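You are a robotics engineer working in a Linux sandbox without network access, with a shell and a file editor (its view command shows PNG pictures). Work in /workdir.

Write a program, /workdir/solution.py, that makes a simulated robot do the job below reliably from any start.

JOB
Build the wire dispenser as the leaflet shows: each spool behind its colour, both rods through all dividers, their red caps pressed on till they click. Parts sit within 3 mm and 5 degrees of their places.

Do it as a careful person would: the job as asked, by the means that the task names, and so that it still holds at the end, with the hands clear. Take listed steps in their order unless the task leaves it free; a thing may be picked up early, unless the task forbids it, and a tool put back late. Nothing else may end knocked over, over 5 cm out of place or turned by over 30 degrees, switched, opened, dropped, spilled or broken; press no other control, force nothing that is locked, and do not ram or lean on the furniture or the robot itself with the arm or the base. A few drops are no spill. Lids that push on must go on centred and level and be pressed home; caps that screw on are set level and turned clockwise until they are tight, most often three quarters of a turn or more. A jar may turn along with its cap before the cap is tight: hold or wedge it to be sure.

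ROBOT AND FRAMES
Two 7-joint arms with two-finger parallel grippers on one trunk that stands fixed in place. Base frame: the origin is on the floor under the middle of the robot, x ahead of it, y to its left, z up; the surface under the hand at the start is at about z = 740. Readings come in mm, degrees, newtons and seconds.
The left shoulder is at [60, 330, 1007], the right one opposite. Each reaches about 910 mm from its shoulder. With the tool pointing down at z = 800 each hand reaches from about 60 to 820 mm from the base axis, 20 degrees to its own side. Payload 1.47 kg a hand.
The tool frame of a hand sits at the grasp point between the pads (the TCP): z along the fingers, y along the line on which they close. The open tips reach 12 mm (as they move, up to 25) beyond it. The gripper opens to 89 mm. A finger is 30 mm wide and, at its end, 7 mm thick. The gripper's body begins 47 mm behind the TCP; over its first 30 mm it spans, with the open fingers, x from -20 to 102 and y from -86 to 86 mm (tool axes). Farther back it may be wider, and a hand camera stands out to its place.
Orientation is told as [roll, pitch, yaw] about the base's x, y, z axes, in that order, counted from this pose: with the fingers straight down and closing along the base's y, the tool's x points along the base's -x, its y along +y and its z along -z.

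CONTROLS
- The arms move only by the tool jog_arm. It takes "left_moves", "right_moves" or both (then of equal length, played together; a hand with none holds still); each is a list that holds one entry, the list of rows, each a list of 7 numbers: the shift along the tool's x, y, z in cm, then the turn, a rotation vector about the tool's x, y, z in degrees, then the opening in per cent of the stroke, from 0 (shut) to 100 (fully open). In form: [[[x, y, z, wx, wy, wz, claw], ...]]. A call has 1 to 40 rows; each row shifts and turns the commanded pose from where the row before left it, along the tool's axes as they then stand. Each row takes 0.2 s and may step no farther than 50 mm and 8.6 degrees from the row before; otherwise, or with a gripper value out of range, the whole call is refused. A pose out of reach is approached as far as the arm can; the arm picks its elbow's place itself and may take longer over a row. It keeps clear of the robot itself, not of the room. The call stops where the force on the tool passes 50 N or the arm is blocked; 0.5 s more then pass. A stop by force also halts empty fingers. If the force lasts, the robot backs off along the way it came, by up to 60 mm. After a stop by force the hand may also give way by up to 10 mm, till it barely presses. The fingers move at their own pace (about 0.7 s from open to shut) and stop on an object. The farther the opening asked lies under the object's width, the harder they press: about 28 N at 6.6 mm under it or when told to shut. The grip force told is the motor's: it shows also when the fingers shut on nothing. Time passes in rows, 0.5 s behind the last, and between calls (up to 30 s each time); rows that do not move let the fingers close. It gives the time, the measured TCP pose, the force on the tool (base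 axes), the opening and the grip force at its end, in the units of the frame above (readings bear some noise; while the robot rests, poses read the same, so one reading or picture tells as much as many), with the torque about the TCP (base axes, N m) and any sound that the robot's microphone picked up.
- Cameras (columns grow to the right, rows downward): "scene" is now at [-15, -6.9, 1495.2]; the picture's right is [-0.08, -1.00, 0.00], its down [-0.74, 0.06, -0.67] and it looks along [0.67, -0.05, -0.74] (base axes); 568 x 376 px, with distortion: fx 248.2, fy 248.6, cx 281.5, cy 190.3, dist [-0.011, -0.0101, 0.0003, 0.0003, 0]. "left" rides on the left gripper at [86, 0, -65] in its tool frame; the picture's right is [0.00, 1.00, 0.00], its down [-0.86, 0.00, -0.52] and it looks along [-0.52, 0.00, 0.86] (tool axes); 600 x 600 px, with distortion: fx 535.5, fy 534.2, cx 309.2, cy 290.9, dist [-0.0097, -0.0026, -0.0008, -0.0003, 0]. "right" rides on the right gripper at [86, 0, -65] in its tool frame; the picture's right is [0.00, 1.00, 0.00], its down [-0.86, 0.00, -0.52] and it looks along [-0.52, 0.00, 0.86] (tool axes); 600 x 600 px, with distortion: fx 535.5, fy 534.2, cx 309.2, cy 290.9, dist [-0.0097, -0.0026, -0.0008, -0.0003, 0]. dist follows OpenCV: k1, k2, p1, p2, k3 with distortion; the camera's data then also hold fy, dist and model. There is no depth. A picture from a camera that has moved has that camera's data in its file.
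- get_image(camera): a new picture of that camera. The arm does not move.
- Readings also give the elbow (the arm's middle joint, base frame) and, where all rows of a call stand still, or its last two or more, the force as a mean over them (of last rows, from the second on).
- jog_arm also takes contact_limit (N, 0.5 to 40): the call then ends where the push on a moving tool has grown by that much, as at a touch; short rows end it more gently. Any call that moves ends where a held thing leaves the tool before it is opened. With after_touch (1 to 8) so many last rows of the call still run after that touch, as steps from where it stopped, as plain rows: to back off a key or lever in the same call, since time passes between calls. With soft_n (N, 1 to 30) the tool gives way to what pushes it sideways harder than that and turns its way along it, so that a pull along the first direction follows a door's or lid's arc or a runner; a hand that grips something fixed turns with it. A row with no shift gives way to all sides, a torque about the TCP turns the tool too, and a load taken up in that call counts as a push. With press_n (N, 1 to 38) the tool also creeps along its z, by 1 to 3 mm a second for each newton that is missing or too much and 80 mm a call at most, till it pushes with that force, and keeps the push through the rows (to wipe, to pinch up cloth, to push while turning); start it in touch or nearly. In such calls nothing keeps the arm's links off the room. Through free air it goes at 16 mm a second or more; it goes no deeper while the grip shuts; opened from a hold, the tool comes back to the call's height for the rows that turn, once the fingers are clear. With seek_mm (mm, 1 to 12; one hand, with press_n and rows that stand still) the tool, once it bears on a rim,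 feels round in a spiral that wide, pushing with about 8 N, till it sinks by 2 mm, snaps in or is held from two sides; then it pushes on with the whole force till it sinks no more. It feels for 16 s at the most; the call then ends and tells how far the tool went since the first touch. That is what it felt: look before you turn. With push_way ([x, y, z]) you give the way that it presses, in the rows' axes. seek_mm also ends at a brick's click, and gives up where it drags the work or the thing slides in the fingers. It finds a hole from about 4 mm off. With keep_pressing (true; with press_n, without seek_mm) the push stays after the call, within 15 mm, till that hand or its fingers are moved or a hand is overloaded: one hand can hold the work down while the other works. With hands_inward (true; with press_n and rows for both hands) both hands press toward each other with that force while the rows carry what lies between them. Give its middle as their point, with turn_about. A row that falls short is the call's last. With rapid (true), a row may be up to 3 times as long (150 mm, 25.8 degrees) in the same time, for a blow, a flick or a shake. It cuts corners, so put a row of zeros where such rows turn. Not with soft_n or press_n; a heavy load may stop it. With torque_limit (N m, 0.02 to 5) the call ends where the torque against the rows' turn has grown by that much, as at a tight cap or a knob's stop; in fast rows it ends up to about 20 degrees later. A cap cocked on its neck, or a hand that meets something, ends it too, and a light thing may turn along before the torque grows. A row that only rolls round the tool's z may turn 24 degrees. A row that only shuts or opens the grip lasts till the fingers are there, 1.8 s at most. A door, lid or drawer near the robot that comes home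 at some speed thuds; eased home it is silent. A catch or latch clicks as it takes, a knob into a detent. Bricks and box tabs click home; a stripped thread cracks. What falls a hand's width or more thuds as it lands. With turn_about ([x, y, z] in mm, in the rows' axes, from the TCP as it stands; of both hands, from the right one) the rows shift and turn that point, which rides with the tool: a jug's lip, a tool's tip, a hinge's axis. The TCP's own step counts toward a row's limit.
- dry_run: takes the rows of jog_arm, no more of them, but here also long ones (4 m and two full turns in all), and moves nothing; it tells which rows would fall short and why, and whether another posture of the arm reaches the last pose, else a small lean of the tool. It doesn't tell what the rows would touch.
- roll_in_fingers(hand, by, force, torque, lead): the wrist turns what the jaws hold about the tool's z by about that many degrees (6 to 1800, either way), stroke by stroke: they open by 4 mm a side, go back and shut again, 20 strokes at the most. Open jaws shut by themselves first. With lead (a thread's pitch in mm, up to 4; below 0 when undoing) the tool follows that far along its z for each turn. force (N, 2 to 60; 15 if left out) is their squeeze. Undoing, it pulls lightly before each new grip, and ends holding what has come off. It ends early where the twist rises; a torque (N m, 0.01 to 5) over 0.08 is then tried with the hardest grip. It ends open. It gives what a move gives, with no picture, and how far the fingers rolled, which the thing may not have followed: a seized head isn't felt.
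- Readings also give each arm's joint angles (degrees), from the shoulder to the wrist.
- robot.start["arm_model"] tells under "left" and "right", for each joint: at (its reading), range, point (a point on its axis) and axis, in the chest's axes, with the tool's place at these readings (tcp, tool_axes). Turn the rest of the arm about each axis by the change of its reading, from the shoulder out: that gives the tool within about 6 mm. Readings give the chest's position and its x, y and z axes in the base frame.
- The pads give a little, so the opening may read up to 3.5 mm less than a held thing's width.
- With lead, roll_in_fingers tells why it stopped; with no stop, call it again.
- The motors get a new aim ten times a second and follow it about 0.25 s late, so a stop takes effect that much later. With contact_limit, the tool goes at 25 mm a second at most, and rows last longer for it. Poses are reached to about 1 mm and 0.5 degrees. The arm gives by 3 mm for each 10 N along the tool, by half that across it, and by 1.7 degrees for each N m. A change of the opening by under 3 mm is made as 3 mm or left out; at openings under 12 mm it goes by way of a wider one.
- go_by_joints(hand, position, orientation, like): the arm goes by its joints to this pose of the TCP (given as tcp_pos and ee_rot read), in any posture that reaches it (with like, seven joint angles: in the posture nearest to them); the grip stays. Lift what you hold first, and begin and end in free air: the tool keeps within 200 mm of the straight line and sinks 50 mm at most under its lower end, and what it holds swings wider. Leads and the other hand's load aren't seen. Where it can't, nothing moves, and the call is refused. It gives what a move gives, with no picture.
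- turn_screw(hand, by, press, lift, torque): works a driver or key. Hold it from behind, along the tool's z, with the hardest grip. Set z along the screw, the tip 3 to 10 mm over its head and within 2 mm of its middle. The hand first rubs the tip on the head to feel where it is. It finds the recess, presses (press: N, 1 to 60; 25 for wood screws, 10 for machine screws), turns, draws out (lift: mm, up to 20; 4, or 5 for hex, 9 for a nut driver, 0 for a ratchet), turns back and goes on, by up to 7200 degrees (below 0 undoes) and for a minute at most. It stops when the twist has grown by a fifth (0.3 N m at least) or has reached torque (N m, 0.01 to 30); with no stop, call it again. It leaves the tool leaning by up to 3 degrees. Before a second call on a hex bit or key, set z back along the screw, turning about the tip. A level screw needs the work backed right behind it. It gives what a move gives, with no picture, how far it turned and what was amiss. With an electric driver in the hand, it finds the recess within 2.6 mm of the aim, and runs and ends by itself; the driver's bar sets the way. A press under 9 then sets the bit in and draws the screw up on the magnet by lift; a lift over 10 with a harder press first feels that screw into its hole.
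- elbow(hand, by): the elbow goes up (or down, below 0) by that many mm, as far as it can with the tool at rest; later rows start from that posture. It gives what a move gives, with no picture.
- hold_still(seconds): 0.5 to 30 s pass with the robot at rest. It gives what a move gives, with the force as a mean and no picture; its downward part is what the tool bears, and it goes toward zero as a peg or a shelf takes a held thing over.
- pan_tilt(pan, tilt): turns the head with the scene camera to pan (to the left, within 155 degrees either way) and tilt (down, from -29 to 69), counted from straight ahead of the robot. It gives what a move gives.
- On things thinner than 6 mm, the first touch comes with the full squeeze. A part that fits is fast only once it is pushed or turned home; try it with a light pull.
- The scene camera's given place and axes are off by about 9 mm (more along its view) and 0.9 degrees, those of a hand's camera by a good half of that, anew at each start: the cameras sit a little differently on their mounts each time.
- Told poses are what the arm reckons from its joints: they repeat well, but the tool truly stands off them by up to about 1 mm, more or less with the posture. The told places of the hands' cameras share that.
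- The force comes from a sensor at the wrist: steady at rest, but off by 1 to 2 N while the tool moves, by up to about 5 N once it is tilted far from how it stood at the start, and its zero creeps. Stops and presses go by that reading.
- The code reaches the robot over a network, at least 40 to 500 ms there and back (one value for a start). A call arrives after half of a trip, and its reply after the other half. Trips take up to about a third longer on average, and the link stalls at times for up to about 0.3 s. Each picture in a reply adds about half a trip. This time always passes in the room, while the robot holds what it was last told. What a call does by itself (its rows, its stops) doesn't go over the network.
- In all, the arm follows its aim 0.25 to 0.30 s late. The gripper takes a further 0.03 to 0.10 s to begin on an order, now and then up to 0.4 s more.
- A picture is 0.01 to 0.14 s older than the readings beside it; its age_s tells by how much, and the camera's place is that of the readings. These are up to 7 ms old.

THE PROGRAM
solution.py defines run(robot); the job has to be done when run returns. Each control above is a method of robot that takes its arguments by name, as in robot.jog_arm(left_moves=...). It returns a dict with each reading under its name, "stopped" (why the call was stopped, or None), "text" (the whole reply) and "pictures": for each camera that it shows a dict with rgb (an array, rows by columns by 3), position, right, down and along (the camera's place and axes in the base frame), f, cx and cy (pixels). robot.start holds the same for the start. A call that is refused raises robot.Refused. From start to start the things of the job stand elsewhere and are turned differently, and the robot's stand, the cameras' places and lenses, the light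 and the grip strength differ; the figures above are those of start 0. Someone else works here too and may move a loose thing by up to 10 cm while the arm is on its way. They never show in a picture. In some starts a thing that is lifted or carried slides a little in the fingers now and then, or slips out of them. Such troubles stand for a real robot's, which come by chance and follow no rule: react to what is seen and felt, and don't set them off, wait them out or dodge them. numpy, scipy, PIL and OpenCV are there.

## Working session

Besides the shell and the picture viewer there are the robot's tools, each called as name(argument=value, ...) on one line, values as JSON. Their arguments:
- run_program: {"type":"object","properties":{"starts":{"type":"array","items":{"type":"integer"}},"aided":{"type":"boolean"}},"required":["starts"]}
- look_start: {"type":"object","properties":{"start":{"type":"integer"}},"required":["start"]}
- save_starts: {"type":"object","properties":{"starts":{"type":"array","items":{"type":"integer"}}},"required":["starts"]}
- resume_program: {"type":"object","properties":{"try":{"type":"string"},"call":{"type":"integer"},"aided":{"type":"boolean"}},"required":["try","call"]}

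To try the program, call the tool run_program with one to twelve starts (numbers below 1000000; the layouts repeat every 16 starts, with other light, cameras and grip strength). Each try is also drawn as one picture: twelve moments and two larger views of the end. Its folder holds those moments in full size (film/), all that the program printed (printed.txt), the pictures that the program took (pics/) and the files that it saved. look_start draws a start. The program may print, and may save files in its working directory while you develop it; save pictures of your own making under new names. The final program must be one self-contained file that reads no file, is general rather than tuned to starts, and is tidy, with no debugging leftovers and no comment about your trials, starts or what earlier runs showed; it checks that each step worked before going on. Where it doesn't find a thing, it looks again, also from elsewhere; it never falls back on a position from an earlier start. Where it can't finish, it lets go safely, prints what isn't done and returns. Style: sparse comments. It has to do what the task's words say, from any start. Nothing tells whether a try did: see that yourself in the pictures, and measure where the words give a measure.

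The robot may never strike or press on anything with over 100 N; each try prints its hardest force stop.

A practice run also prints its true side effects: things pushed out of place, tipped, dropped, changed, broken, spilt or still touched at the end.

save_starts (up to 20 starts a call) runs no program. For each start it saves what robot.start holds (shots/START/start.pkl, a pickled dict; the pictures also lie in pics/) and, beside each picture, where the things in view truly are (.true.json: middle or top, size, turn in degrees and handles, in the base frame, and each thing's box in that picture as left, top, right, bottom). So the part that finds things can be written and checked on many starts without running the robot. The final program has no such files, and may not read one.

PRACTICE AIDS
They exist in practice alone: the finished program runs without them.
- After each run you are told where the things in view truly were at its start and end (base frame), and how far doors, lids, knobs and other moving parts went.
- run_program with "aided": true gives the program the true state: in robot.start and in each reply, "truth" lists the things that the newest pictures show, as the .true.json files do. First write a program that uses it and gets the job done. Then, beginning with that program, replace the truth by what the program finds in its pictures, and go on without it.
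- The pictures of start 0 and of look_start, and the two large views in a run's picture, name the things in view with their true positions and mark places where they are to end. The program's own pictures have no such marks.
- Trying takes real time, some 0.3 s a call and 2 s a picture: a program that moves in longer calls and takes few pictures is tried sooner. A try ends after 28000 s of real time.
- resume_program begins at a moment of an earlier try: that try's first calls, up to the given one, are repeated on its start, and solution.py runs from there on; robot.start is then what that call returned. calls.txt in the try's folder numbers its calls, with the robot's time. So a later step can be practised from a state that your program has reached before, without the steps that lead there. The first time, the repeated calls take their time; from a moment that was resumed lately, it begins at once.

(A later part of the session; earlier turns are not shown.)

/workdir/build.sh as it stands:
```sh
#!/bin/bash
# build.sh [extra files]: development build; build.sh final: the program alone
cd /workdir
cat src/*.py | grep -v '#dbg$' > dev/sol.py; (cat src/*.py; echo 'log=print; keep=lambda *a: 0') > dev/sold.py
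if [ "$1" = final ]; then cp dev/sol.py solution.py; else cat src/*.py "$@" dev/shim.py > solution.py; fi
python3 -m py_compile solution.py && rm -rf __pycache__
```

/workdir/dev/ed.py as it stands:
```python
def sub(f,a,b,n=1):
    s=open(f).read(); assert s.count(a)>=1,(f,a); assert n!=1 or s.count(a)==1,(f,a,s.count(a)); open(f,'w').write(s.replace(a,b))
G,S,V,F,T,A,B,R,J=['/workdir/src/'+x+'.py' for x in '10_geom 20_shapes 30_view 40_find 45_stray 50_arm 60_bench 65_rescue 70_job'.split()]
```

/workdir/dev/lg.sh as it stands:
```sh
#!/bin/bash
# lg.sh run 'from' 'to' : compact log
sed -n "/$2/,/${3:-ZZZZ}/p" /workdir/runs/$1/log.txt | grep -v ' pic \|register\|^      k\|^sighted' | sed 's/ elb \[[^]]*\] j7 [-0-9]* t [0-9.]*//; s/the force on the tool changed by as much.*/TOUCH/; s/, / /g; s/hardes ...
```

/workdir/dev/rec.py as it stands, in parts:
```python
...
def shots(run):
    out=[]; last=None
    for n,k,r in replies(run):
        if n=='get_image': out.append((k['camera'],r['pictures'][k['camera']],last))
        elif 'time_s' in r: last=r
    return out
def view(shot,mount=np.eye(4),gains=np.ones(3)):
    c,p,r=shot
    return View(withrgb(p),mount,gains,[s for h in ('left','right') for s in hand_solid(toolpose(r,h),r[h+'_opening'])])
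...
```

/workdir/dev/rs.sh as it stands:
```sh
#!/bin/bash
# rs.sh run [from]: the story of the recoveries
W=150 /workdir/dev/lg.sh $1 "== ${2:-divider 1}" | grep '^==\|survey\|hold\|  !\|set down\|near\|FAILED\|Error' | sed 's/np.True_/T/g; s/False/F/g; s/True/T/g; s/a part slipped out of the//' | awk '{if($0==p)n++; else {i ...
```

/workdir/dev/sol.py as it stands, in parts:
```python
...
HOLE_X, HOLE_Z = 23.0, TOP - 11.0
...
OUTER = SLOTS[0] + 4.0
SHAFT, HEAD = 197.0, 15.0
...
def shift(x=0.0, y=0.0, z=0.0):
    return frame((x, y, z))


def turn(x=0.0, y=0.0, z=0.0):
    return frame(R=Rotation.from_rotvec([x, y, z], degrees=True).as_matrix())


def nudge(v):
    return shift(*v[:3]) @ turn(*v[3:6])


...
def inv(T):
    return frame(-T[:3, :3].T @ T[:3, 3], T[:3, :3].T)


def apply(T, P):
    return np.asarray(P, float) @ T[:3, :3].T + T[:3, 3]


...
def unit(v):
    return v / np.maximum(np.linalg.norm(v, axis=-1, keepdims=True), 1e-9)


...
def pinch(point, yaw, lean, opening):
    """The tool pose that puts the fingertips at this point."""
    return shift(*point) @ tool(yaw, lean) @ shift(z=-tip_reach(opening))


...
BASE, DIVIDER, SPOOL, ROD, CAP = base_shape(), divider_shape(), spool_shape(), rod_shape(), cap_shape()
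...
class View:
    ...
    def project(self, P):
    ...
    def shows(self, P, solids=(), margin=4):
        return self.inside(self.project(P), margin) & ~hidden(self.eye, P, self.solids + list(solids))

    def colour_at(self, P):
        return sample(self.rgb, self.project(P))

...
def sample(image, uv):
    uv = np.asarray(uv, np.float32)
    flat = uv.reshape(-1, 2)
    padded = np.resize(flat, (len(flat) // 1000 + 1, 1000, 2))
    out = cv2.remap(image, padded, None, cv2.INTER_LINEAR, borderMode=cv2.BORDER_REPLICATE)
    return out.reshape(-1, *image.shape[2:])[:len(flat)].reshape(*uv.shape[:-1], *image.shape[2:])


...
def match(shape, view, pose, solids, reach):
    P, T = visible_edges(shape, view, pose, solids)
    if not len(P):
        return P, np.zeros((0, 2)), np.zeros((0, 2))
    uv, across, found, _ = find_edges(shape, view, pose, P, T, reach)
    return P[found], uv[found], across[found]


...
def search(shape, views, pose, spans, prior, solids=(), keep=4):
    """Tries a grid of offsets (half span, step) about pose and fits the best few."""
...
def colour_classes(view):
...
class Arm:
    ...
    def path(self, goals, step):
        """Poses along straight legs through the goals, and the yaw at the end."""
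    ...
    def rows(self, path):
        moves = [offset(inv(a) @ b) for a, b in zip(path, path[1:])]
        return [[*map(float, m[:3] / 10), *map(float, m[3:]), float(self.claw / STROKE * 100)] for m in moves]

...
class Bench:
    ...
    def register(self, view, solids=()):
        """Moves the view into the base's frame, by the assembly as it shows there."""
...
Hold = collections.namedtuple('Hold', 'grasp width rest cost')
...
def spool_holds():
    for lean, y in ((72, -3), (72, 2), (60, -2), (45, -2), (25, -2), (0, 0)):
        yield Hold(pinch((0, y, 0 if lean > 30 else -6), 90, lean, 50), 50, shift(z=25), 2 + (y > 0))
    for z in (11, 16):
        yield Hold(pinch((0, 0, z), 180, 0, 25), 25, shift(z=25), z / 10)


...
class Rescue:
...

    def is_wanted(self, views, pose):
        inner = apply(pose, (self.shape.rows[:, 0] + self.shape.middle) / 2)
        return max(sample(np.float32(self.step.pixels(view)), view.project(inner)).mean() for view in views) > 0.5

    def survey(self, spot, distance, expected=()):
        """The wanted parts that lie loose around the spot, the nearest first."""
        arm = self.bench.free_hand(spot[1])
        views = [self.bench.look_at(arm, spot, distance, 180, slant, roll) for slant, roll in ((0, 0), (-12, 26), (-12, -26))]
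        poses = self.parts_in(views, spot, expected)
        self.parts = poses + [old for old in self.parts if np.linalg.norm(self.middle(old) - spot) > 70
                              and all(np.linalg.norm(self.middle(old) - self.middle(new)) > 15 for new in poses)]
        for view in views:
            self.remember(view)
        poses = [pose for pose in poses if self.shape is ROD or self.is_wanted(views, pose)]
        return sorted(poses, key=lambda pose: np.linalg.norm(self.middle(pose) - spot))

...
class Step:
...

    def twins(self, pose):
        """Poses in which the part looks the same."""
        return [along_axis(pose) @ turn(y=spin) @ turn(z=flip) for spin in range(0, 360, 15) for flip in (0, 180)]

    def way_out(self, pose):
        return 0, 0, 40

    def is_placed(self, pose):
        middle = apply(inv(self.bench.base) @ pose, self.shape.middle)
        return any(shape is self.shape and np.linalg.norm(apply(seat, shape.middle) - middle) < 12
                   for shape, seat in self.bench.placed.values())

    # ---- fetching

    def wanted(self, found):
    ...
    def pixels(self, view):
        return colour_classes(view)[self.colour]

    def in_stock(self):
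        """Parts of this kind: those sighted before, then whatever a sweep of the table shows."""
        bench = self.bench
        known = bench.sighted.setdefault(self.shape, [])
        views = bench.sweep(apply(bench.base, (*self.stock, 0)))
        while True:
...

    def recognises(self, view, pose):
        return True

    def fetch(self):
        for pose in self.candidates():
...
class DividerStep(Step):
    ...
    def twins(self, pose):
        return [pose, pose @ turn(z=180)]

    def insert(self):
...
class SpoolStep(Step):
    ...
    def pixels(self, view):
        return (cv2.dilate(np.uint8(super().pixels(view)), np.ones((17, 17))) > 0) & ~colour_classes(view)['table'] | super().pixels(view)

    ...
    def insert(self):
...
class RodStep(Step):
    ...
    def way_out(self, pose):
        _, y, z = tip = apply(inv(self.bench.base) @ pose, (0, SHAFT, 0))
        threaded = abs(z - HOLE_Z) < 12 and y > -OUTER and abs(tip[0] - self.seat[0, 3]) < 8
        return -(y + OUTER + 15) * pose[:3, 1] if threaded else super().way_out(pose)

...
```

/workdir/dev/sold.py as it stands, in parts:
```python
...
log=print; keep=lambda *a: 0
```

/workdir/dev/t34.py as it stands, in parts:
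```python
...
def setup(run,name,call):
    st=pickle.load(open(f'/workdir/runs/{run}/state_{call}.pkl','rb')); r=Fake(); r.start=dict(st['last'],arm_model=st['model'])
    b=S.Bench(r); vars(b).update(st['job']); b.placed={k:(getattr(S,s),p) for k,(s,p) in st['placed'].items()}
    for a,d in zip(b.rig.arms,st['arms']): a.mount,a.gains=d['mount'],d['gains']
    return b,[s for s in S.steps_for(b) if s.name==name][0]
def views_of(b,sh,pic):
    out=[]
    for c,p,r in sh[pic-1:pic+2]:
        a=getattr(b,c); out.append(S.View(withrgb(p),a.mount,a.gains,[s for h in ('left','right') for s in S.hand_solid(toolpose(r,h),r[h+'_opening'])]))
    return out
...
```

View /workdir/pics/m1.png

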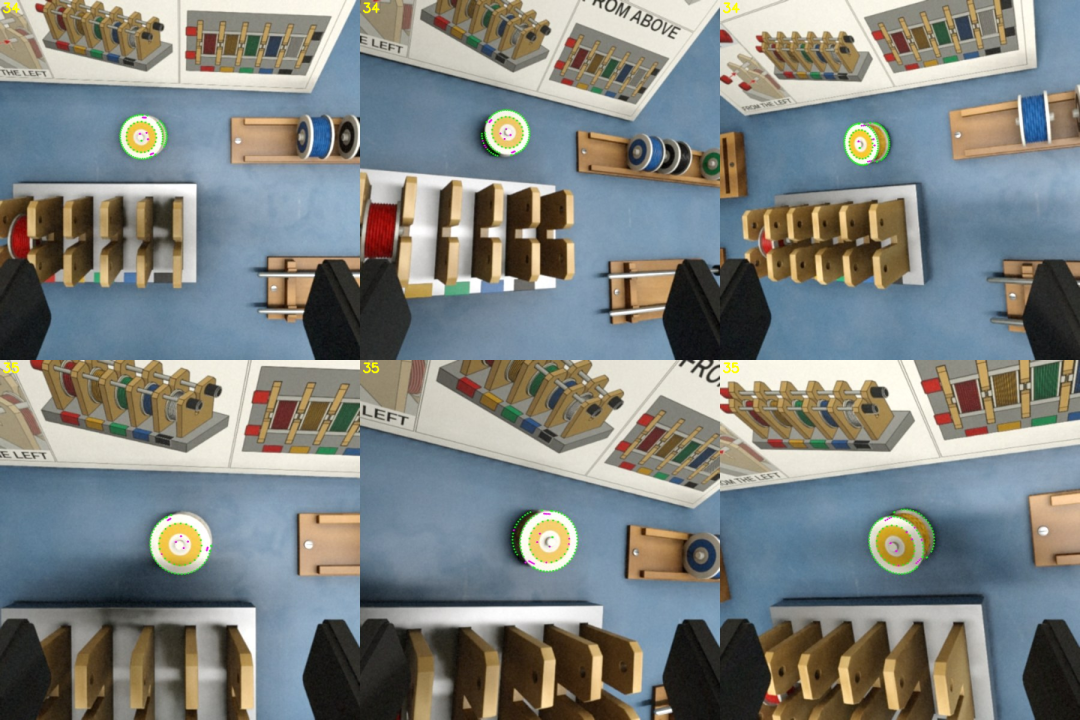

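```bash
cd /workdir && for r in 025_start16 025_start20 025_start19; do echo $r; sed -n '/== the rear rod/,$p' runs/$r/log.txt | grep -A1 '^==\|seated\|!!' | grep -v '^--\|^  #\|sighted' | cut -c1-110 | head -24; done; echo; for r in runs/022_*; do sed -n '/== the rear rod/,$p' $r/log.txt | grep 'seated' | awk '{printf "%s ", $NF}'; echo; done
```

```text
025_start16
== the rear rod call 779
  !! Slipped('a part slipped out of the right hand')
   seated [-0.84  2.57 -0.01 -0.01 -0.    0.  ] 0.63
      k071
== the front rod call 818
  !! Slipped('a part slipped out of the right hand')
   seated [ 1.06  2.59 -0.   -0.01  0.   -0.01] 0.6
      k073
== the cap of the rear rod call 834
  !! Slipped('a part slipped out of the left hand')
   seated [ 0.08 -4.09  0.05 -0.04  0.   -0.31] 0.68
      k075
  !! Trouble('the right hand did not get where it was sent')
   seated [ 1.31  2.38 -0.05 -0.29  0.   -0.22] 0.52
      k076
  !! Trouble('the right hand did not get where it was sent')
   seated [-1.8  -3.99  0.05  0.09  0.    0.12] 0.71
      k082
  !! Trouble('the right hand did not get where it was sent')
  elbow left 2 -> -18 2 [ 11.  18.  24. 106. -27.  43.  50.]
025_start20
== the rear rod call 707
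  !! Slipped('a part slipped out of the right hand')
   seated [-2.57  0.87  0.23 -0.01  0.   -0.03] 0.75
      k067
== the front rod call 728
  !! Slipped('a part slipped out of the right hand')
   seated [ 0.93  0.51  0.02 -0.01 -0.    0.01] 0.62
      k069
== the cap of the rear rod call 744
  !! Slipped('a part slipped out of the left hand')
   seated [-0.89 -3.92 -0.    0.06  0.   -0.01] 0.68
      k071
  !! BaseLost('the base is not where it was')
   seated [-2.28 -4.31  0.12 -0.08  0.   -0.52] 0.45
      k072
  !! BaseLost('the base is not where it was')
   seated [ 1.15  2.    0.04 -0.4  -0.   -0.51] 0.66
      k079
  !! BaseLost('the base is not where it was')
  elbow left 19 -> -20 3 [  4.  10.  20. 116.  -7.  33.   5.]
025_start19
== the rear rod call 735
  !! Slipped('a part slipped out of the right hand')
   seated [ 0.18 -0.98 -0.15  0.    0.    0.02] 0.3
      k074
   seated [  1.71 -92.64  -0.08   0.     0.     0.01] 0.25
      k075
   seated [   0.52 -136.07   -0.07    0.      0.      0.01] 0.31
      k076
   seated [ -1.53 -43.58   0.09   0.01  -0.     0.02] 0.62
      k083
   seated [ -2.82 -26.16   0.24  -0.01   0.     0.  ] 0.64
      k084
   seated [ -1.55 -41.29   0.09   0.01  -0.     0.01] 0.59
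      k085
   seated [ -1.31 -43.26   0.05   0.    -0.     0.01] 0.62
      k086
   seated [ -2.48 -26.29   0.26  -0.01  -0.     0.01] 0.73
      k087
   seated [ 0.97  2.63  0.01 -0.01  0.   -0.01] 0.7
      k088
== the front rod call 927
  !! Slipped('a part slipped out of the right hand')
  !! Trouble('the part was not found')
  !! Trouble('the part was not found')

0.97 1.0 1.0 0.98 
1.0 0.97 1.0 1.0 
0.88 1.0 1.0 0.94 
0.97 0.91 1.0 1.0 
0.94 1.0 1.0 0.98 
1.0 0.94 1.0 1.0 
0.94 1.0 1.0 0.97 1.0 
0.97 0.94 0.98 0.98 
0.94 0.97 1.0 1.0 
0.97 0.97 1.0 1.0 
```

```bash
cd /workdir && python3 - <<'E'
import glob,re,collections
out=collections.defaultdict(list)
for f in sorted(glob.glob('runs/0[12]*/log.txt')):
    run=f.split('/')[1]
    if int(run[:3])<14: continue
    name=None; slipped=False
    for l in open(f):
        m=re.match(r'== (.*) call',l)
        if m: name=m[1]; slipped=False
        if 'Slipped' in l: slipped=True
        if 'ended' in l: slipped=False
        if l.startswith('   seated'):
            k='cap' if 'cap' in name else 'rod' if 'rod' in name else 'spool' if 'spool' in name else 'div'
            out[k,slipped].append((float(l.split()[-1]),run))
for k,v in sorted(out.items()):
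    v.sort(); print(k,len(v),v[:7] if not k[1] else v[-9:])
E
```

```text
Traceback (most recent call last):
  File "<stdin>", line 13, in <module>
TypeError: argument of type 'NoneType' is not iterable
```

```bash
cd /workdir && python3 - <<'E'
import glob,re,collections
out=collections.defaultdict(list)
for f in sorted(glob.glob('runs/0[12]*/log.txt')):
    run=f.split('/')[1]
    if int(run[:3])<14: continue
    name=''; slipped=False
    for l in open(f):
        m=re.match(r'== (.*) call',l)
        if m: name=m[1]; slipped=False
        if 'Slipped' in l: slipped=True
        if 'ended' in l: slipped=False
        if l.startswith('   seated'):
            k='cap' if 'cap' in name else 'rod' if 'rod' in name else 'spool' if 'spool' in name else 'div'
            out[k,slipped].append((float(l.split()[-1]),run.replace('_start',':')))
for k,v in sorted(out.items()):
    v.sort(); print(k,len(v),' '.join(f'{a}@{b}' for a,b in (v[:12] if not k[1] else v[-12:])))
E
```

```text
('cap', False) 41 0.66@025:20 0.94@016:22 0.94@020:26 0.94@022:30 0.96@020:7 0.97@022:34 0.98@016:22 0.98@019:18 0.98@020:24 0.98@020:27 0.98@022:28 0.98@022:32
('cap', True) 5 0.45@025:20 0.52@025:16 0.68@025:16 0.68@025:20 0.71@025:16
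('div', False) 181 0.75@020:17 0.76@020:17 0.77@020:17 0.77@020:19 0.78@020:17 0.78@020:17 0.78@022:33 0.78@024:19 0.78@025:19 0.79@020:24 0.79@022:33 0.79@022:33
('div', True) 34 0.39@020:26 0.77@023:27 0.78@023:19 0.82@020:19 0.82@023:27 0.82@024:27 0.83@020:7 0.84@016:26 0.84@022:34 0.85@023:16 0.87@016:26 0.87@025:19
('rod', False) 46 0.59@025:19 0.62@025:19 0.62@025:19 0.64@025:19 0.7@020:19 0.7@020:19 0.7@025:19 0.73@025:19 0.81@016:20 0.84@020:24 0.88@020:26 0.88@020:7
('rod', True) 7 0.25@025:19 0.3@025:19 0.31@025:19 0.6@025:16 0.62@025:20 0.63@025:16 0.75@025:20
('spool', False) 122 0.82@022:28 0.85@022:35 0.87@025:20 0.88@016:18 0.88@025:16 0.89@016:22 0.89@022:29 0.89@022:30 0.89@022:37 0.9@020:19 0.9@022:33 0.9@022:33
('spool', True) 37 0.55@024:16 0.55@025:20 0.56@025:16 0.56@025:27 0.58@025:27 0.59@025:16 0.59@025:27 0.61@024:27 0.63@024:27 0.65@024:16 0.68@024:27 0.68@025:16
```

```bash
cd /workdir && cat > dev/t36.py <<'E'
import sys,re,glob; sys.path.insert(0,'/workdir/dev')
from t34 import *
for run in sys.argv[1:]:
    sh=None; name=''; row=[]
    for l in open(f'/workdir/runs/{run}/log.txt'):
        m=re.match(r'== (.*) call (\d+)',l)
        if m: name,call=m[1],int(m[2])
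        m=re.search(r' pic (\d+) (\w+)',l)
        if m: pic=int(m[1])
        if l.startswith('   seated') and 'rod' in name:
            sh=sh or shots(run); off=np.array(re.search(r'\[(.*)\]',l)[1].split(),float); share=float(l.split()[-1])
            if share<0.55: continue
            b,step=setup(run,name,call); v=views_of(b,sh,pic)[0]
            try: b.register(v)
            except S.Trouble: continue
            pose=step.seat@S.nudge(off); cl=S.colour_classes(v)
            P=S.apply(pose,[(x,y,0) for x in (-5,-2.5,0,2.5,5) for y in ((-4,0,4) if 'cap' in name else (-11,-7.5,-4))]); uv=v.project(P)
            f=lambda k: S.sample(np.float32(cl[k]),uv).mean()
            row.append(f"{share:.2f}:"+(f"r{f('red'):.1f}" if 'cap' in name else f"k{f('black'):.1f} v{np.median(v.colour_at(P).max(1)):.0f}"))
    print(run,' | '.join(row),flush=True)
E
python3 dev/t36.py $(cd runs; ls -d 016* 020* 022* 025*) 2>&1 | cut -c1-200
```

```text
016_start18 
016_start20 0.81:k0.6 v23 | 0.97:k0.6 v25 | 1.00:r1.0 | 1.00:r1.0
016_start22 1.00:k0.8 v26 | 1.00:k0.6 v30 | 1.00:r1.0 | 0.98:r1.0 | 0.94:r1.0
016_start26 
020_start17 1.00:k0.6 v32 | 0.94:k0.5 v34 | 1.00:r1.0 | 1.00:r1.0
020_start19 0.97:k0.7 v25 | 0.70:k0.8 v27 | 0.94:k0.6 v30 | 0.70:k0.6 v29 | 1.00:r1.0 | 1.00:r1.0
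020_start24 0.94:k0.7 v24 | 0.84:k0.6 v28 | 1.00:r1.0 | 0.98:r1.0
020_start26 0.88:k0.7 v25 | 0.97:k0.6 v29 | 1.00:r1.0 | 0.94:r1.0
020_start27 0.94:k0.6 v26 | 0.97:k0.6 v28 | 1.00:r1.0 | 0.98:r1.0
020_start7 0.94:k0.6 v24 | 0.88:k0.6 v28 | 1.00:r1.0 | 0.96:r1.0
022_start28 0.97:k0.6 v26 | 1.00:k0.6 v29 | 1.00:r1.0 | 0.98:r1.0
022_start29 1.00:k0.6 v31 | 0.97:k0.6 v33 | 1.00:r1.0 | 1.00:r1.0
022_start30 0.88:k0.8 v22 | 1.00:k0.6 v24 | 1.00:r1.0 | 0.94:r1.0
022_start31 0.97:k0.6 v27 | 0.91:k0.6 v32 | 1.00:r1.0 | 1.00:r1.0
022_start32 0.94:k0.6 v28 | 1.00:k0.6 v29 | 1.00:r1.0 | 0.98:r1.0
022_start33 1.00:k0.6 v27 | 0.94:k0.6 v32 | 1.00:r1.0 | 1.00:r1.0
022_start34 0.94:k0.6 v25 | 1.00:k0.6 v31 | 1.00:r1.0 | 0.97:r1.0 | 1.00:r1.0
022_start35 0.97:k0.6 v25 | 0.94:k0.6 v27 | 0.98:r1.0 | 0.98:r1.0
022_start36 0.94:k0.6 v23 | 0.97:k0.6 v25 | 1.00:r1.0 | 1.00:r1.0
022_start37 0.97:k0.6 v27 | 0.97:k0.6 v31 | 1.00:r1.0 | 1.00:r1.0
025_start16 0.63:k0.0 v102 | 0.60:k0.0 v149 | 0.68:r0.0 | 0.71:r0.0
025_start19 0.62:k0.9 v4 | 0.64:k0.4 v32 | 0.59:k0.9 v2 | 0.62:k0.9 v4 | 0.73:k0.3 v31 | 0.70:k0.0 v132
025_start20 0.75:k0.0 v93 | 0.62:k0.0 v144 | 0.68:r0.0 | 0.66:r0.0
025_start27 
```

```bash
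cd /workdir && python3 - <<'E'
import sys; sys.path.insert(0,'dev')
from ed import *
sub(R,'''    def is_wanted(self, views, pose):
        inner = apply(pose, (self.shape.rows[:, 0] + self.shape.middle) / 2)
        return max(sample(np.float32(self.step.pixels(view)), view.project(inner)).mean() for view in views) > 0.5

''','')
sub(R,"if self.shape is ROD or self.is_wanted(views, pose)]","if any(self.step.has_colour(view, pose) for view in views)]")
sub(J,'''        return colour_classes(view)[self.colour]

''','''        return colour_classes(view)[self.colour]

    def has_colour(self, view, pose):
        inner = apply(pose, (self.shape.rows[:, 0] + self.shape.middle) / 2)
        return sample(np.float32(self.pixels(view)), view.project(inner)).mean() > 0.5

''')
sub(J,'''    def recognises(self, view, pose):
        return True

''','''    def recognises(self, view, pose):
        return self.has_colour(view, pose)

''')
sub(J,'''    def twins(self, pose):
        return [pose, pose @ turn(z=180)]
''','''    def twins(self, pose):
        return [pose, pose @ turn(z=180)]

    def recognises(self, view, pose):
        return True
''')
sub(J,'''    def way_out(self, pose):
        _, y, z = tip = apply(inv(self.bench.base) @ pose, (0, SHAFT, 0))
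        threaded = abs(z - HOLE_Z) < 12 and y > -OUTER and abs(tip[0] - self.seat[0, 3]) < 8
        return -(y + OUTER + 15) * pose[:3, 1] if threaded else super().way_out(pose)
''','''    def way_out(self, pose):
        """A rod whose tip is over the base may be threaded, so it is drawn out lengthwise."""
        x, y, _ = apply(inv(self.bench.base) @ pose, (0, SHAFT, 0))
        threaded = abs(x) < 45 and y > -OUTER - 15 and pose[:3, 1] @ self.bench.base[:3, 1] > 0.8
        return -(y + OUTER + 30) * unit(pose[:3, 1] * (1, 1, 0)) if threaded else super().way_out(pose)

    def has_colour(self, view, pose):
        head = apply(pose, [(x, y, 0) for x in (-5, -2.5, 0, 2.5, 5) for y in (-11, -7.5, -4)])
        return not view.shows(head).all() or np.median(view.colour_at(head).max(1)) < 60
''')
sub(R,'''    for z in (11, 16):''','''    for lean in (75, 90):
        yield Hold(pinch((0, 7, 0), 90, lean, 50), 50, shift(z=17) @ turn(x=90), 12)
    for z in (11, 16):''')
E
./build.sh; cat > dev/t37.py <<'E'
import sys,re,glob; sys.path.insert(0,'/workdir/dev')
from t34 import *
# recognises() on the recorded near views and seated views
for run in sys.argv[1:]:
    sh=None; name=''; row=[]
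    for l in open(f'/workdir/runs/{run}/log.txt'):
        m=re.match(r'== (.*) call (\d+)',l)
        if m: name,call=m[1],int(m[2])
        m=re.search(r' pic (\d+) (\w+)',l)
        if m: pic=int(m[1])
        if l.startswith(('   seated','  near')) and 'rod' in name:
            sh=sh or shots(run); off=np.array(re.search(r'\[(.*)\]',l)[1].split(),float); share=float(l.split()[-1])
            if share<0.55: continue
            b,step=setup(run,name,call); v=views_of(b,sh,pic)[0]
            if 'seated' in l:
                try: b.register(v)
                except S.Trouble: continue
                pose=step.seat@S.nudge(off)
            else: pose=S.nudge(off)
            if 'cap' in name:
                inner = S.apply(pose, (step.shape.rows[:, 0] + step.shape.middle) / 2); q=f"{S.sample(np.float32(step.pixels(v)), v.project(inner)).mean():.1f}"
            else:
                head = S.apply(pose, [(x, y, 0) for x in (-5, -2.5, 0, 2.5, 5) for y in (-11, -7.5, -4)]); q=f"{np.median(v.colour_at(head).max(1)):.0f}{'' if v.shows(head).all() else 'h'}"
            row.append(('S' if 'seated' in l else 'n')+q)
    print(run,' '.join(row),flush=True)
E
python3 dev/t37.py $(cd runs; ls -d 016*t2[02] 020* 022* 025*) 2>&1 | cut -c1-200
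```

```text
016_start20 n39 S23 n38 S25 n1.0 S1.0 n1.0 S1.0
016_start22 n41 S26 n41 S30 n1.0 S1.0 n1.0 S1.0 S1.0
020_start17 n37 S32 n37 S34 n1.0 S1.0 n1.0 S1.0
020_start19 n34 S25 S27 n34 S30 S29 n1.0 S1.0 n1.0 S1.0
020_start24 n36 S24 n36 S28 n1.0 S1.0 n1.0 S1.0
020_start26 n34 S25 n33 S29 n1.0 S1.0 n1.0 S1.0
020_start27 n33 S26 n32 S28 n1.0 S1.0 n1.0 S1.0
020_start7 n34 S24 n37 S28 n1.0 S1.0 n1.0 S1.0
022_start28 n34 S26 n33 S29 n1.0 S1.0 n1.0 S1.0
022_start29 n45 S31 n44 S33 n1.0 S1.0 n1.0 S1.0
022_start30 n37 S22 n35 S24 n1.0 S1.0 n1.0 S1.0
022_start31 n53 S27 n49 S32 n1.0 S1.0 n1.0 S1.0
022_start32 n37 S28 n35 S29 n1.0 S1.0 n1.0 S1.0
022_start33 n49 S27 n47 S32 n1.0 S1.0 n1.0 S1.0
022_start34 n38 S25 n39 S31 n1.0 S1.0 S1.0 n1.0 S1.0
022_start35 n39 S25 n39 n39 n47 n38 n39 S27 n1.0 S1.0 n1.0 S1.0
022_start36 n36 S23 n36 S25 n1.0 S1.0 n1.0 S1.0
022_start37 n53 S27 n50 S31 n1.0 S1.0 n1.0 S1.0
025_start16 n48 S102 n46 S149 n1.0 S0.0 n1.0 S0.0
025_start19 n36 n33 S4 S32 S2 S4 S31 S132
025_start20 n39 S93 n40 S144 n1.0 S0.0 n1.0 n1.0 S0.0
025_start27 
```

```bash
cd /workdir && python3 - <<'E'
import sys; sys.path.insert(0,'dev')
from ed import *
sub(J,".max(1)) < 60",".max(1)) < 80")
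E
cat > /tmp/cfg.py <<'E'
SEED, STOP, WHICH, SKIPS = 3, 'none', ['rod'], [0, 1, 1, 1]
E
./build.sh dev/x_slip.py /tmp/cfg.py; C=150 dev/rs.sh 025_start16 'the blue' | head -30
```

```text
== the blue spool call 614
  near [ 699.92 -310.35  770.1    -0.02    0.      0.1 ] 0.97
  !! Slipped(' right hand')
  survey [([698.8 -309.3 770.4] 90 T)]
  near [ 698.41 -309.34  769.85   -0.14    0.01   -6.14] 0.95
== the black spool call 672
  near [ 699.96 -360.53  770.05   -0.01   -0.      0.1 ] 0.96
  !! Slipped(' right hand')
  survey [([645.6 -242.6 756.4] 11 F)]
  survey [([645.2 -242.6 756.4] 11 F)]
  hold 5.2 right 50 2 [ 639.36 -243.37  774.75    6.94  -14.2   -26.28]
  set down [433.29 -99.74 764.58   0.     0.   179.83] 0.0
  survey [([430.9 -100.5 764.3] 90 T)]
  near [ 430.53 -100.69  763.     -0.23   -0.      0.81] 1.0
== the rear rod call 779
  near [ 540.01 -445.33  759.53   -0.13   -0.     -0.04] 0.88
  !! Slipped(' right hand')
== the front rod call 818
  near [ 497.55 -445.43  759.53   -0.1     0.      0.02] 0.86
  !! Slipped(' right hand')
== the cap of the rear rod call 834
  near [547.74 199.5  755.68   3.48   0.02  -0.81] 0.94
  !! Slipped(' left hand')
  !! Trouble('the right hand did not get where it was sent')
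  survey [([584.3 99.1 747.9] 87 T) ([504.0 199.5 757.9] 91 T)]
  near [503.67 199.84 756.61   3.79   0.    -0.71] 0.93
  !! Trouble('the right hand did not get where it was sent')
  set down [433.82 -38.93 747.48   0.     0.   179.86] 0.0
  !! Trouble('the right hand did not get where it was sent')
```

run_program(starts=[35,31,20,16])

```text
start 35: the program ran to its end; ended at 1436 s after 840 calls; force stops 0; side effects: none; picture: runs/026_start35/film.png
truly, at the start (base frame, mm): plywood divider middle [748.0, 373.0, 787.0], turned -90.0 degrees; plywood divider middle [748.0, 336.0, 787.0], turned -90.0 degrees; plywood divider middle [748.0, 299.0, 787.0], turned -90.0 degrees; plywood divider middle [748.0, 262.0, 787.0], turned -90.0 degrees; plywood divider middle [748.0, 225.0, 787.0], turned -90.0 degrees; plywood divider middle [748.0, 188.0, 787.0], turned -90.0 degrees; red spool middle [749.0, -360.0, 771.0], turned -180.0 degrees; yellow spool middle [749.0, -210.0, 771.0], turned -180.0 degrees; green spool middle [749.0, -410.0, 771.0], turned -180.0 degrees; blue spool middle [749.0, -260.0, 771.0], turned -180.0 degrees; black spool middle [749.0, -310.0, 771.0], turned -180.0 degrees; locking rod middle [547.0, -305.0, 761.0], turned 0.0 degrees; locking rod middle [589.0, -305.0, 761.0], turned -180.0 degrees; rod cap middle [553.0, 250.0, 758.0], turned -173.0 degrees; rod cap middle [597.0, 250.0, 758.0], turned -173.0 degrees; dispenser base middle [638.0, -20.0, 751.0], turned -90.0 degrees
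truly, at the end (base frame, mm): plywood divider middle [638.0, -107.0, 789.0], turned -90.0 degrees; plywood divider middle [638.0, -72.0, 789.0], turned -90.0 degrees; plywood divider middle [638.0, -37.0, 789.0], turned -90.0 degrees; plywood divider middle [638.0, -2.0, 789.0], turned -90.0 degrees; plywood divider middle [638.0, 33.0, 789.0], turned -90.0 degrees; plywood divider middle [638.0, 68.0, 789.0], turned -90.0 degrees; red spool middle [638.0, 51.0, 792.0], turned -180.0 degrees; yellow spool middle [638.0, 16.0, 792.0], turned 180.0 degrees; green spool middle [638.0, -20.0, 792.0], turned -179.0 degrees; blue spool middle [638.0, -55.0, 792.0], turned -179.0 degrees; black spool middle [639.0, -89.0, 792.0], turned -180.0 degrees; locking rod middle [614.0, -22.0, 818.0], turned 0.0 degrees; locking rod middle [660.0, -22.0, 818.0], turned 180.0 degrees; rod cap middle [614.0, 81.0, 818.0], turned -180.0 degrees; rod cap middle [660.0, 81.0, 818.0], turned 0.0 degrees
TROUBLE the rear rod a part slipped out of the right hand
TROUBLE the front rod a part slipped out of the right hand
TROUBLE the cap of the rear rod a part slipped out of the left hand
TROUBLE the cap of the front rod a part slipped out of the left hand

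start 31: the program ran to its end; ended at 1707 s after 959 calls; force stops 0; side effects: none; picture: runs/026_start31/film.png
truly, at the start (base frame, mm): plywood divider middle [698.0, 423.0, 787.0], turned -90.0 degrees; plywood divider middle [698.0, 386.0, 787.0], turned -90.0 degrees; plywood divider middle [698.0, 349.0, 787.0], turned -90.0 degrees; plywood divider middle [698.0, 312.0, 787.0], turned -90.0 degrees; plywood divider middle [698.0, 275.0, 787.0], turned -90.0 degrees; plywood divider middle [698.0, 238.0, 787.0], turned -90.0 degrees; red spool middle [699.0, -310.0, 771.0], turned -180.0 degrees; yellow spool middle [699.0, -160.0, 771.0], turned -180.0 degrees; green spool middle [699.0, -360.0, 771.0], turned -180.0 degrees; blue spool middle [699.0, -210.0, 771.0], turned -180.0 degrees; black spool middle [699.0, -260.0, 771.0], turned -180.0 degrees; locking rod middle [497.0, -255.0, 761.0], turned 0.0 degrees; locking rod middle [539.0, -255.0, 761.0], turned -180.0 degrees; rod cap middle [503.0, 300.0, 758.0], turned -173.0 degrees; rod cap middle [547.0, 300.0, 758.0], turned -173.0 degrees
truly, at the end (base frame, mm): plywood divider middle [588.0, -57.0, 789.0], turned -90.0 degrees; plywood divider middle [588.0, -22.0, 789.0], turned -90.0 degrees; plywood divider middle [588.0, 12.0, 789.0], turned -90.0 degrees; plywood divider middle [588.0, 48.0, 789.0], turned -90.0 degrees; plywood divider middle [588.0, 83.0, 789.0], turned -90.0 degrees; plywood divider middle [588.0, 118.0, 789.0], turned -90.0 degrees; red spool middle [589.0, 101.0, 792.0], turned 180.0 degrees; yellow spool middle [589.0, 66.0, 792.0], turned -179.0 degrees; green spool middle [589.0, 30.0, 792.0], turned 180.0 degrees; blue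 spool middle [589.0, -6.0, 792.0], turned -180.0 degrees; black spool middle [589.0, -40.0, 792.0], turned 180.0 degrees; locking rod middle [565.0, 29.0, 818.0], turned 180.0 degrees; locking rod middle [611.0, 29.0, 818.0], turned 0.0 degrees; rod cap middle [565.0, 132.0, 818.0], turned 180.0 degrees; rod cap middle [611.0, 132.0, 818.0], turned 0.0 degrees; dispenser base middle [588.0, 30.0, 751.0], turned -90.0 degrees
TROUBLE the rear rod a part slipped out of the right hand
TROUBLE the front rod a part slipped out of the right hand
TROUBLE the cap of the rear rod a part slipped out of the left hand
TROUBLE the cap of the rear rod the right hand did not get where it was sent
TROUBLE the cap of the rear rod the right hand did not get where it was sent
TROUBLE the cap of the front rod a part slipped out of the left hand

start 20: the program ran to its end; ended at 1797 s after 1056 calls; force stops 0; side effects: none; picture: runs/026_start20/film.png
truly, at the start (base frame, mm): plywood divider middle [698.0, 423.0, 787.0], turned -90.0 degrees; plywood divider middle [698.0, 386.0, 787.0], turned -90.0 degrees; plywood divider middle [698.0, 349.0, 787.0], turned -90.0 degrees; plywood divider middle [698.0, 312.0, 787.0], turned -90.0 degrees; plywood divider middle [698.0, 275.0, 787.0], turned -90.0 degrees; plywood divider middle [698.0, 238.0, 787.0], turned -90.0 degrees; red spool middle [699.0, -310.0, 771.0], turned -180.0 degrees; yellow spool middle [699.0, -160.0, 771.0], turned -180.0 degrees; green spool middle [699.0, -360.0, 771.0], turned -180.0 degrees; blue spool middle [699.0, -210.0, 771.0], turned -180.0 degrees; black spool middle [699.0, -260.0, 771.0], turned -180.0 degrees; locking rod middle [497.0, -255.0, 761.0], turned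 0.0 degrees; locking rod middle [539.0, -255.0, 761.0], turned -180.0 degrees; rod cap middle [503.0, 300.0, 758.0], turned -173.0 degrees; rod cap middle [547.0, 300.0, 758.0], turned -173.0 degrees
truly, at the end (base frame, mm): plywood divider middle [588.0, -57.0, 789.0], turned -90.0 degrees; plywood divider middle [588.0, -22.0, 789.0], turned -90.0 degrees; plywood divider middle [588.0, 13.0, 789.0], turned -90.0 degrees; plywood divider middle [588.0, 48.0, 789.0], turned -90.0 degrees; plywood divider middle [588.0, 83.0, 789.0], turned -90.0 degrees; plywood divider middle [588.0, 118.0, 789.0], turned -90.0 degrees; red spool middle [589.0, 100.0, 792.0], turned -180.0 degrees; yellow spool middle [589.0, 65.0, 792.0], turned -180.0 degrees; green spool middle [589.0, 30.0, 792.0], turned -180.0 degrees; blue spool middle [589.0, -5.0, 792.0], turned 179.0 degrees; black spool middle [589.0, -39.0, 792.0], turned 180.0 degrees; locking rod middle [611.0, 28.0, 818.0], turned 0.0 degrees; locking rod middle [565.0, 29.0, 818.0], turned 0.0 degrees; rod cap middle [566.0, 132.0, 818.0], turned 180.0 degrees; rod cap middle [612.0, 131.0, 818.0], turned 0.0 degrees; dispenser base middle [588.0, 30.0, 751.0], turned -90.0 degrees
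TROUBLE the rear rod a part slipped out of the right hand
TROUBLE the front rod a part slipped out of the right hand
TROUBLE the cap of the rear rod a part slipped out of the left hand
TROUBLE the cap of the front rod a part slipped out of the left hand

start 16: the program ran to its end; ended at 2179 s after 1261 calls; force stops 0; side effects: none; picture: runs/026_start16/film.png
truly, at the start (base frame, mm): plywood divider middle [698.0, 323.0, 787.0], turned -90.0 degrees; plywood divider middle [698.0, 286.0, 787.0], turned -90.0 degrees; plywood divider middle [698.0, 249.0, 787.0], turned -90.0 degrees; plywood divider middle [698.0, 212.0, 787.0], turned -90.0 degrees; plywood divider middle [698.0, 175.0, 787.0], turned -90.0 degrees; plywood divider middle [698.0, 138.0, 787.0], turned -90.0 degrees; red spool middle [699.0, -410.0, 771.0], turned -180.0 degrees; yellow spool middle [699.0, -260.0, 771.0], turned -180.0 degrees; green spool middle [699.0, -460.0, 771.0], turned -180.0 degrees; blue spool middle [699.0, -310.0, 771.0], turned -180.0 degrees; black spool middle [699.0, -360.0, 771.0], turned -180.0 degrees; locking rod middle [497.0, -355.0, 761.0], turned 0.0 degrees; locking rod middle [539.0, -355.0, 761.0], turned -180.0 degrees; rod cap middle [503.0, 200.0, 758.0], turned -173.0 degrees; rod cap middle [547.0, 200.0, 758.0], turned -173.0 degrees; dispenser base middle [588.0, -70.0, 751.0], turned -90.0 degrees
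truly, at the end (base frame, mm): plywood divider middle [589.0, -158.0, 789.0], turned -90.0 degrees; plywood divider middle [589.0, -122.0, 789.0], turned -90.0 degrees; plywood divider middle [588.0, -87.0, 789.0], turned -90.0 degrees; plywood divider middle [588.0, -52.0, 789.0], turned -90.0 degrees; plywood divider middle [588.0, -17.0, 789.0], turned -90.0 degrees; plywood divider middle [588.0, 18.0, 789.0], turned -90.0 degrees; red spool middle [589.0, 0.0, 792.0], turned 180.0 degrees; yellow spool middle [589.0, -34.0, 792.0], turned 180.0 degrees; green spool middle [589.0, -70.0, 792.0], turned 180.0 degrees; blue spool middle [589.0, -105.0, 792.0], turned 180.0 degrees; black spool middle [589.0, -139.0, 792.0], turned -179.0 degrees; locking rod middle [495.0, -354.0, 761.0], turned 0.0 degrees; locking rod middle [510.0, -358.0, 761.0], turned 2.0 degrees; rod cap middle [503.0, 200.0, 758.0], turned -173.0 degrees; rod cap middle [547.0, 200.0, 758.0], turned -173.0 degrees; dispenser base middle [588.0, -70.0, 751.0], turned -90.0 degrees
TROUBLE the rear rod a part slipped out of the right hand
TROUBLE the rear rod the part was not found
TROUBLE the rear rod the part was not found
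TROUBLE the rear rod the part was not found
Not done: the rear rod, the front rod, the cap of the rear rod, the cap of the front rod (the part was not found).
```

```bash
cd /workdir && C=150 dev/rs.sh 026_start16 'the rear' | head -24; grep 'sighted' runs/026_start16/log.txt | tail -12 | cut -c1-170 | head -8; W=200 dev/lg.sh 026_start31 '== the cap of the rear' | grep -B5 -A1 'did not get' | head -30
```

```text
== the rear rod call 428
  near [ 540.22 -445.5   759.49   -0.06   -0.      0.1 ] 0.84
  !! Slipped(' right hand')
  survey [([510.2 -358.1 759.1] 91 T)]
  near [ 514.23 -448.73  759.93   -0.21   -0.      2.52] 0.69
  ! the fingers met something on the way down
  near [ 514.25 -448.96  759.46   -0.17   -0.      2.54] 0.67
  ! the fingers met something on the way down
  near [ 497.07 -445.54  759.46   -0.11   -0.      0.28] 0.89
  ! the fingers met something on the way down
  near [ 514.39 -448.82  759.46   -0.14   -0.      2.56] 0.73
  ! the fingers met something on the way down
  near [ 496.17 -445.6   759.44   -0.16   -0.      0.1 ] 0.9
  ! the fingers met something on the way down
  near [ 496.2  -445.48  759.49   -0.13    0.      0.06] 0.85
  ! the fingers met something on the way down
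  near [ 506.53 -286.43  759.54    0.     -0.02 -177.48] 0.66
  ! the fingers met something on the way down
  near [ 488.41 -284.92  759.52   -0.      0.03 -179.8 ] 0.36
  ! the part is not where it was seen
  near [ 514.43 -449.15  759.52   -0.05   -0.      2.66] 0.74
  ! the fingers met something on the way down
  survey [([510.8 -358.1 759.2] 90 T)]
  near [ 514.38 -448.67  759.17   -0.07   -0.      2.65] 0.67
sighted []
sighted [([496.0, -444.8, 759.5, 0.1], (0.9)), ([514.6, -448.8, 759.5, 2.6], (0.89))]
sighted [([515.5, -448.5, 759.5, 2.7], (0.93)), ([497.6, -444.4, 759.5, 0.3], (0.9))]
sighted [([515.1, -448.5, 759.5, 2.7], (0.95))]
sighted []
sighted []
sighted []
sighted []
   ended [-0.85 10.29  0.63] [-0.3  3.4  0.5] [ 0.2 -3.5  0.5]
  #703 l [610.8 151.3 841.4] [-0.2 15.9 -90.5] F [0.2 -0.1 -0.1] op 15.6 28.1 
  #704 r [613.5 -93.3 878.8] [0.0 0.1 90.5] F [0.2 -0.3 -0.1] op 0.0 22.5 
  #705 r [612.8 6.3 982.4] [0.0 -13.1 90.4] F [0.0 -0.3 0.1] op 88.9 0.1 right hand out of reach approached as far as the arm can: row 4 (row 4: the arm would meet the other arm; short by 6.0 mm and 1
  #706 r [613.0 7.5 982.7] [0.0 -13.5 90.4] F [-0.1 -0.3 -0.2] op 88.9 0.1 right hand out of reach approached as far as the arm can: row 1 (row 1: the arm would meet the other arm; short by 7.0 mm and
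  !! Trouble('the right hand did not get where it was sent')
  #707 l [611.1 160.3 841.8] [-0.2 15.9 -90.5] F [0.0 -0.2 0.0] op 15.6 27.2 
--
    feel [-0.1  3.2  0.5] 3.1
   ended [ 0.5  10.75 -1.52] [-0.1  2.9  0.4] [-0.2 -3.3  0.3]
  #790 l [610.9 152.3 842.4] [-0.1 16.3 -89.9] F [0.1 -0.2 -0.2] op 15.6 27.4 
  #791 r [612.6 -94.2 879.7] [0.0 0.2 90.3] F [-0.2 -0.5 0.0] op 0.0 22.9 
  #792 r [611.7 6.2 981.4] [-0.1 -12.9 90.2] F [-0.1 -0.2 -0.1] op 88.9 0.1 right hand out of reach approached as far as the arm can: row 4 (row 4: the arm would meet the other arm; short by 6.0 mm an
  !! Trouble('the right hand did not get where it was sent')
  #793 l [611.1 160.3 843.0] [-0.1 16.3 -89.9] F [-0.1 -0.1 -0.1] op 15.6 27.8 
```

```bash
cd /workdir && W=150 dev/lg.sh 026_start31 '== the cap of the rear' '== the cap of the front' | grep -v 'guess\|^  #' | head -70; W=130 dev/lg.sh 026_start31 '== the cap of the rear' | grep '#6[89][0-9] ' | tail -14
```

```text
== the cap of the rear rod call 602
  near [547.14 300.28 757.82   3.9    0.03  -1.01] 0.97
  hover [547.22 300.41 758.7    4.95   0.    -0.62] [0.97 0.93]
  bore 1.01
DROPPED
  !! Slipped('a part slipped out of the left hand')
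   seated [ 1.99 -2.13 -0.05  0.05  0.   -0.29] 0.62
  elbow left 7 -> -4 1 [ 17. -15. -10. 137.  25.  24.  -3.]
  elbow left 3 -> -17 3 [ 24.  -1.  18. 123. -54.  50.  68.]
  survey [([674.0 167.3 747.2] 91 np.True_)]
  near [673.86 167.87 748.35   1.35  -0.34 -27.63] 0.79
  hover [674.25 167.87 748.79   2.95  -0.73 -27.23] [0.76 0.94]
  bore 0.73
   held [ 0.7   0.5   0.18  1.61 -0.01  0.42] at [ 22.67 125.81  56.56   1.6   -0.12   0.02] [(0.72) (0.73)]
   held [ 0.13  0.44 -0.9  -3.37  0.01  0.24] at [ 22.69 119.28  55.41  -3.27  -0.2    0.35] [(0.82) (0.77)]
   entry [ 0.47 14.6   0.03]
    feel [-0.1  1.3  0.1] 5.3
    feel [0.  2.3 0.2] 4.3
    feel [-0.4  3.1  0.3] 3.4
   ended [ 0.25 10.78  0.01] [-0.4  3.  -0.1] [ 0.  -3.1  0.4]
   held [ 0.31  0.49 -0.01 -9.75  0.01  0.13] at [ 23.08 119.07  56.72  -9.81  -0.02   0.2 ] [(0.77) (0.6)]
   entry [ 0.97 14.22  0.6 ]
    feel [0.1 0.9 0.3] 6.2
    feel [0.  2.  0.7] 5.2
    feel [-0.3  3.   1.1] 4.1
   ended [ 0.81 11.16  0.19] [-0.3  2.9  0.7] [ 0.2 -3.2  0.3]
   held [ 0.01 -0.05 -0.53 -1.42 -0.    0.1 ] at [ 22.97 118.14  55.67  -1.64  -0.13   0.14] [(0.88) (0.65)]
   entry [ 1.12 14.5   0.08]
    feel [0.1 0.6 0.2] 4.8
    feel [0.2 1.4 0.6] 3.8
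    feel [0.3 2.8 0.6] 2.9
    feel [-0.1  3.6  0.7] 1.7
   ended [1.27 9.83 0.37] [-0.2  3.8  0.2] [-0.1 -3.6  0.4]
   held [ 0.05  0.16  0.37 -2.98 -0.01 -0.33] at [ 23.16 118.57  56.85  -3.01  -0.06  -0.44] [(0.87) (0.56)]
   entry [-1.22 14.45  0.33]
    feel [ 0.1  0.5 -0.1] 5.6
    feel [0.1 1.4 0.4] 4.6
    feel [0.6 2.6 0.4] 3.6
    feel [-0.3  3.2  0.7] 2.7
   ended [-0.85 10.29  0.63] [-0.3  3.4  0.5] [ 0.2 -3.5  0.5]
  !! Trouble('the right hand did not get where it was sent')
   held [-0.62 -1.    0.22  1.13 -0.01 -0.25] at [ 21.26 124.16  57.15   1.12  -0.02  -1.18] [(0.76) (0.67)]
   held [ 0.47  0.6  -0.46  0.25 -0.   -0.2 ] at [ 22.76 119.68  55.95   0.07  -0.1    0.65] [(0.87) (0.65)]
   entry [ 0.33 14.22 -0.46]
    feel [0.1 1.1 0. ] 4.9
    feel [0.2 1.7 0.2] 3.9
    feel [0.4 2.9 0.5] 3.0
    feel [0.  3.4 0.6] 1.8
   ended [0.47 9.9  0.63] [0.  3.5 0.4] [ 0.  -3.8  0.3]
   held [ 0.   -0.04 -0.28 -0.72 -0.   -0.2 ] at [ 22.86 118.48  55.88  -0.85  -0.09  -0.51] [(0.9) (0.66)]
   entry [-0.07 14.39  0.15]
    feel [0.1 0.9 0.3] 5.4
    feel [-0.2  1.9  0.5] 4.4
    feel [-0.1  3.   0.8] 3.5
   ended [ 0.81 10.63  0.05] [-0.1  2.8  0.6] [ 0.3 -3.3  0.3]
   held [-0.14 -0.58  0.03  0.6   0.   -0.2 ] at [ 22.93 118.77  56.67   0.75  -0.1   -0.33] [(0.91) (0.61)]
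   entry [ 0.92 13.95  0.29]
    feel [0.1 0.8 0. ] 4.1
    feel [0.  1.6 0. ] 3.1
    feel [-0.2  2.7  0. ] 2.2
    feel [-0.1  3.5  0.3] 1.0
   ended [ 1.6   9.26 -0.4 ] [-0.2  3.5  0.3] [-0.2 -3.7  0.5]
   held [ 0.36  0.21 -0.04  0.65  0.    0.02] at [ 23.39 119.15  56.67   0.61   0.39   0.11] [(0.85) (0.76)]
   entry [-1.12 13.95  0.09]
    feel [0.  1.1 0.6] 5.3
    feel [0.5 2.2 0.6] 4.2
    feel [-0.1  3.3  1. ] 3.3
   ended [-1.55 10.5   0.19] [-0.1  3.1  0.6] [-0.1 -3.2  0.4]
   held [-0.15  0.33  0.04 -0.92 -0.   -0.06] at [ 23.14 119.35  56.65  -1.11  -0.11   0.42] [(0.82) (0.61)]
   entry [ 0.17 14.23  0.9 ]
  #684 r [613.0 -93.2 834.8] [-0.1 0.1 90.1] F [-0.1 -0.5 0.1] op 0.0 23.2 
  #685 l [612.6 150.7 842.1] [0.0 12.9 -90.5] F [-0.1 0.2 -0.5] op 15.6 27.3 
  #686 l [613.3 147.5 842.3] [0.0 13.0 -90.5] F [0.0 0.8 -0.3] op 15.6 27.8 stopped in row 7 (left hand): TOUCH
  #687 l [613.4 147.1 842.3] [0.0 13.0 -90.5] F [0.1 1.6 0.1] op 15.6 27.7 
  #688 l [612.6 146.4 842.4] [0.0 13.1 -90.4] F [0.2 3.0 0.1] op 15.6 28.0 
  #689 l [612.8 145.9 842.4] [-0.1 13.2 -90.4] F [-0.2 3.8 0.2] op 15.6 27.8 
  #690 l [611.3 153.2 841.9] [0.0 12.9 -90.5] F [-0.1 -0.2 -0.4] op 15.6 27.9 
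  #691 r [613.1 -93.7 879.1] [-0.1 0.1 90.1] F [-0.1 -0.6 -0.1] op 0.0 22.8 
  #692 r [613.2 10.3 986.7] [0.0 -13.9 90.0] F [0.1 -0.4 0.0] op 88.9 0.0 
  #695 r [613.6 -104.6 857.1] [0.0 0.3 90.2] F [0.2 -0.6 0.2] op 0.0 23.0 
  #696 r [614.2 -104.6 834.8] [0.0 0.2 90.2] F [0.1 -0.4 0.2] op 0.0 22.4 
  #697 r [613.5 -92.2 835.0] [0.0 0.1 90.4] F [0.0 -0.7 0.2] op 0.0 22.3 
  #698 l [610.0 149.5 842.1] [-0.2 16.0 -90.0] F [0.0 0.2 -0.2] op 15.6 27.9 
  #699 l [610.4 147.2 842.3] [-0.2 16.0 -90.0] F [0.1 0.7 -0.3] op 15.6 28.0 stopped in row 6 (left hand): TOUCH
```

```bash
cd /workdir && sed -n '/== the cap of the rear/,$p' runs/026_start31/log.txt | grep -A3 'hover' | grep 'hover\|  k\|bore' | head -12; sed -n '/== the cap of the rear/,$p' runs/026_start31/log.txt | grep -m2 -A1 'held'; grep -h 'bore' runs/02[0256]*/log.txt | awk '{print $2}' | sort -n | tr '\n' ' '
```

```text
  hover [547.22 300.41 758.7    4.95   0.    -0.62] [0.97 0.93]
      k065
  bore 1.01
  hover [674.25 167.87 748.79   2.95  -0.73 -27.23] [0.76 0.94]
      k068
  bore 0.73
  hover [428.98  56.95 748.36   0.47  -0.01  -1.87] [0.93 0.9 ]
      k083
  bore 1.06
  hover [502.99 300.33 758.66   4.57  -0.01  -0.26] [0.91 0.96]
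      k087
  bore 1.04
   held [ 0.7   0.5   0.18  1.61 -0.01  0.42] at [ 22.67 125.81  56.56   1.6   -0.12   0.02] [(0.72), (0.73)]
      k069
--
   held [ 0.13  0.44 -0.9  -3.37  0.01  0.24] at [ 22.69 119.28  55.41  -3.27  -0.2    0.35] [(0.82), (0.77)]
      k070
0.36 0.42 0.52 0.62 0.73 0.96 0.96 0.97 0.97 0.98 0.98 0.98 0.99 0.99 0.99 0.99 1.0 1.0 1.0 1.0 1.0 1.01 1.01 1.01 1.01 1.01 1.01 1.01 1.02 1.02 1.02 1.02 1.02 1.03 1.03 1.03 1.03 1.04 1.04 1.04 1.04 1.04 1.05 1.05 1.05 1.06 1.06 1.08 1.11 
```

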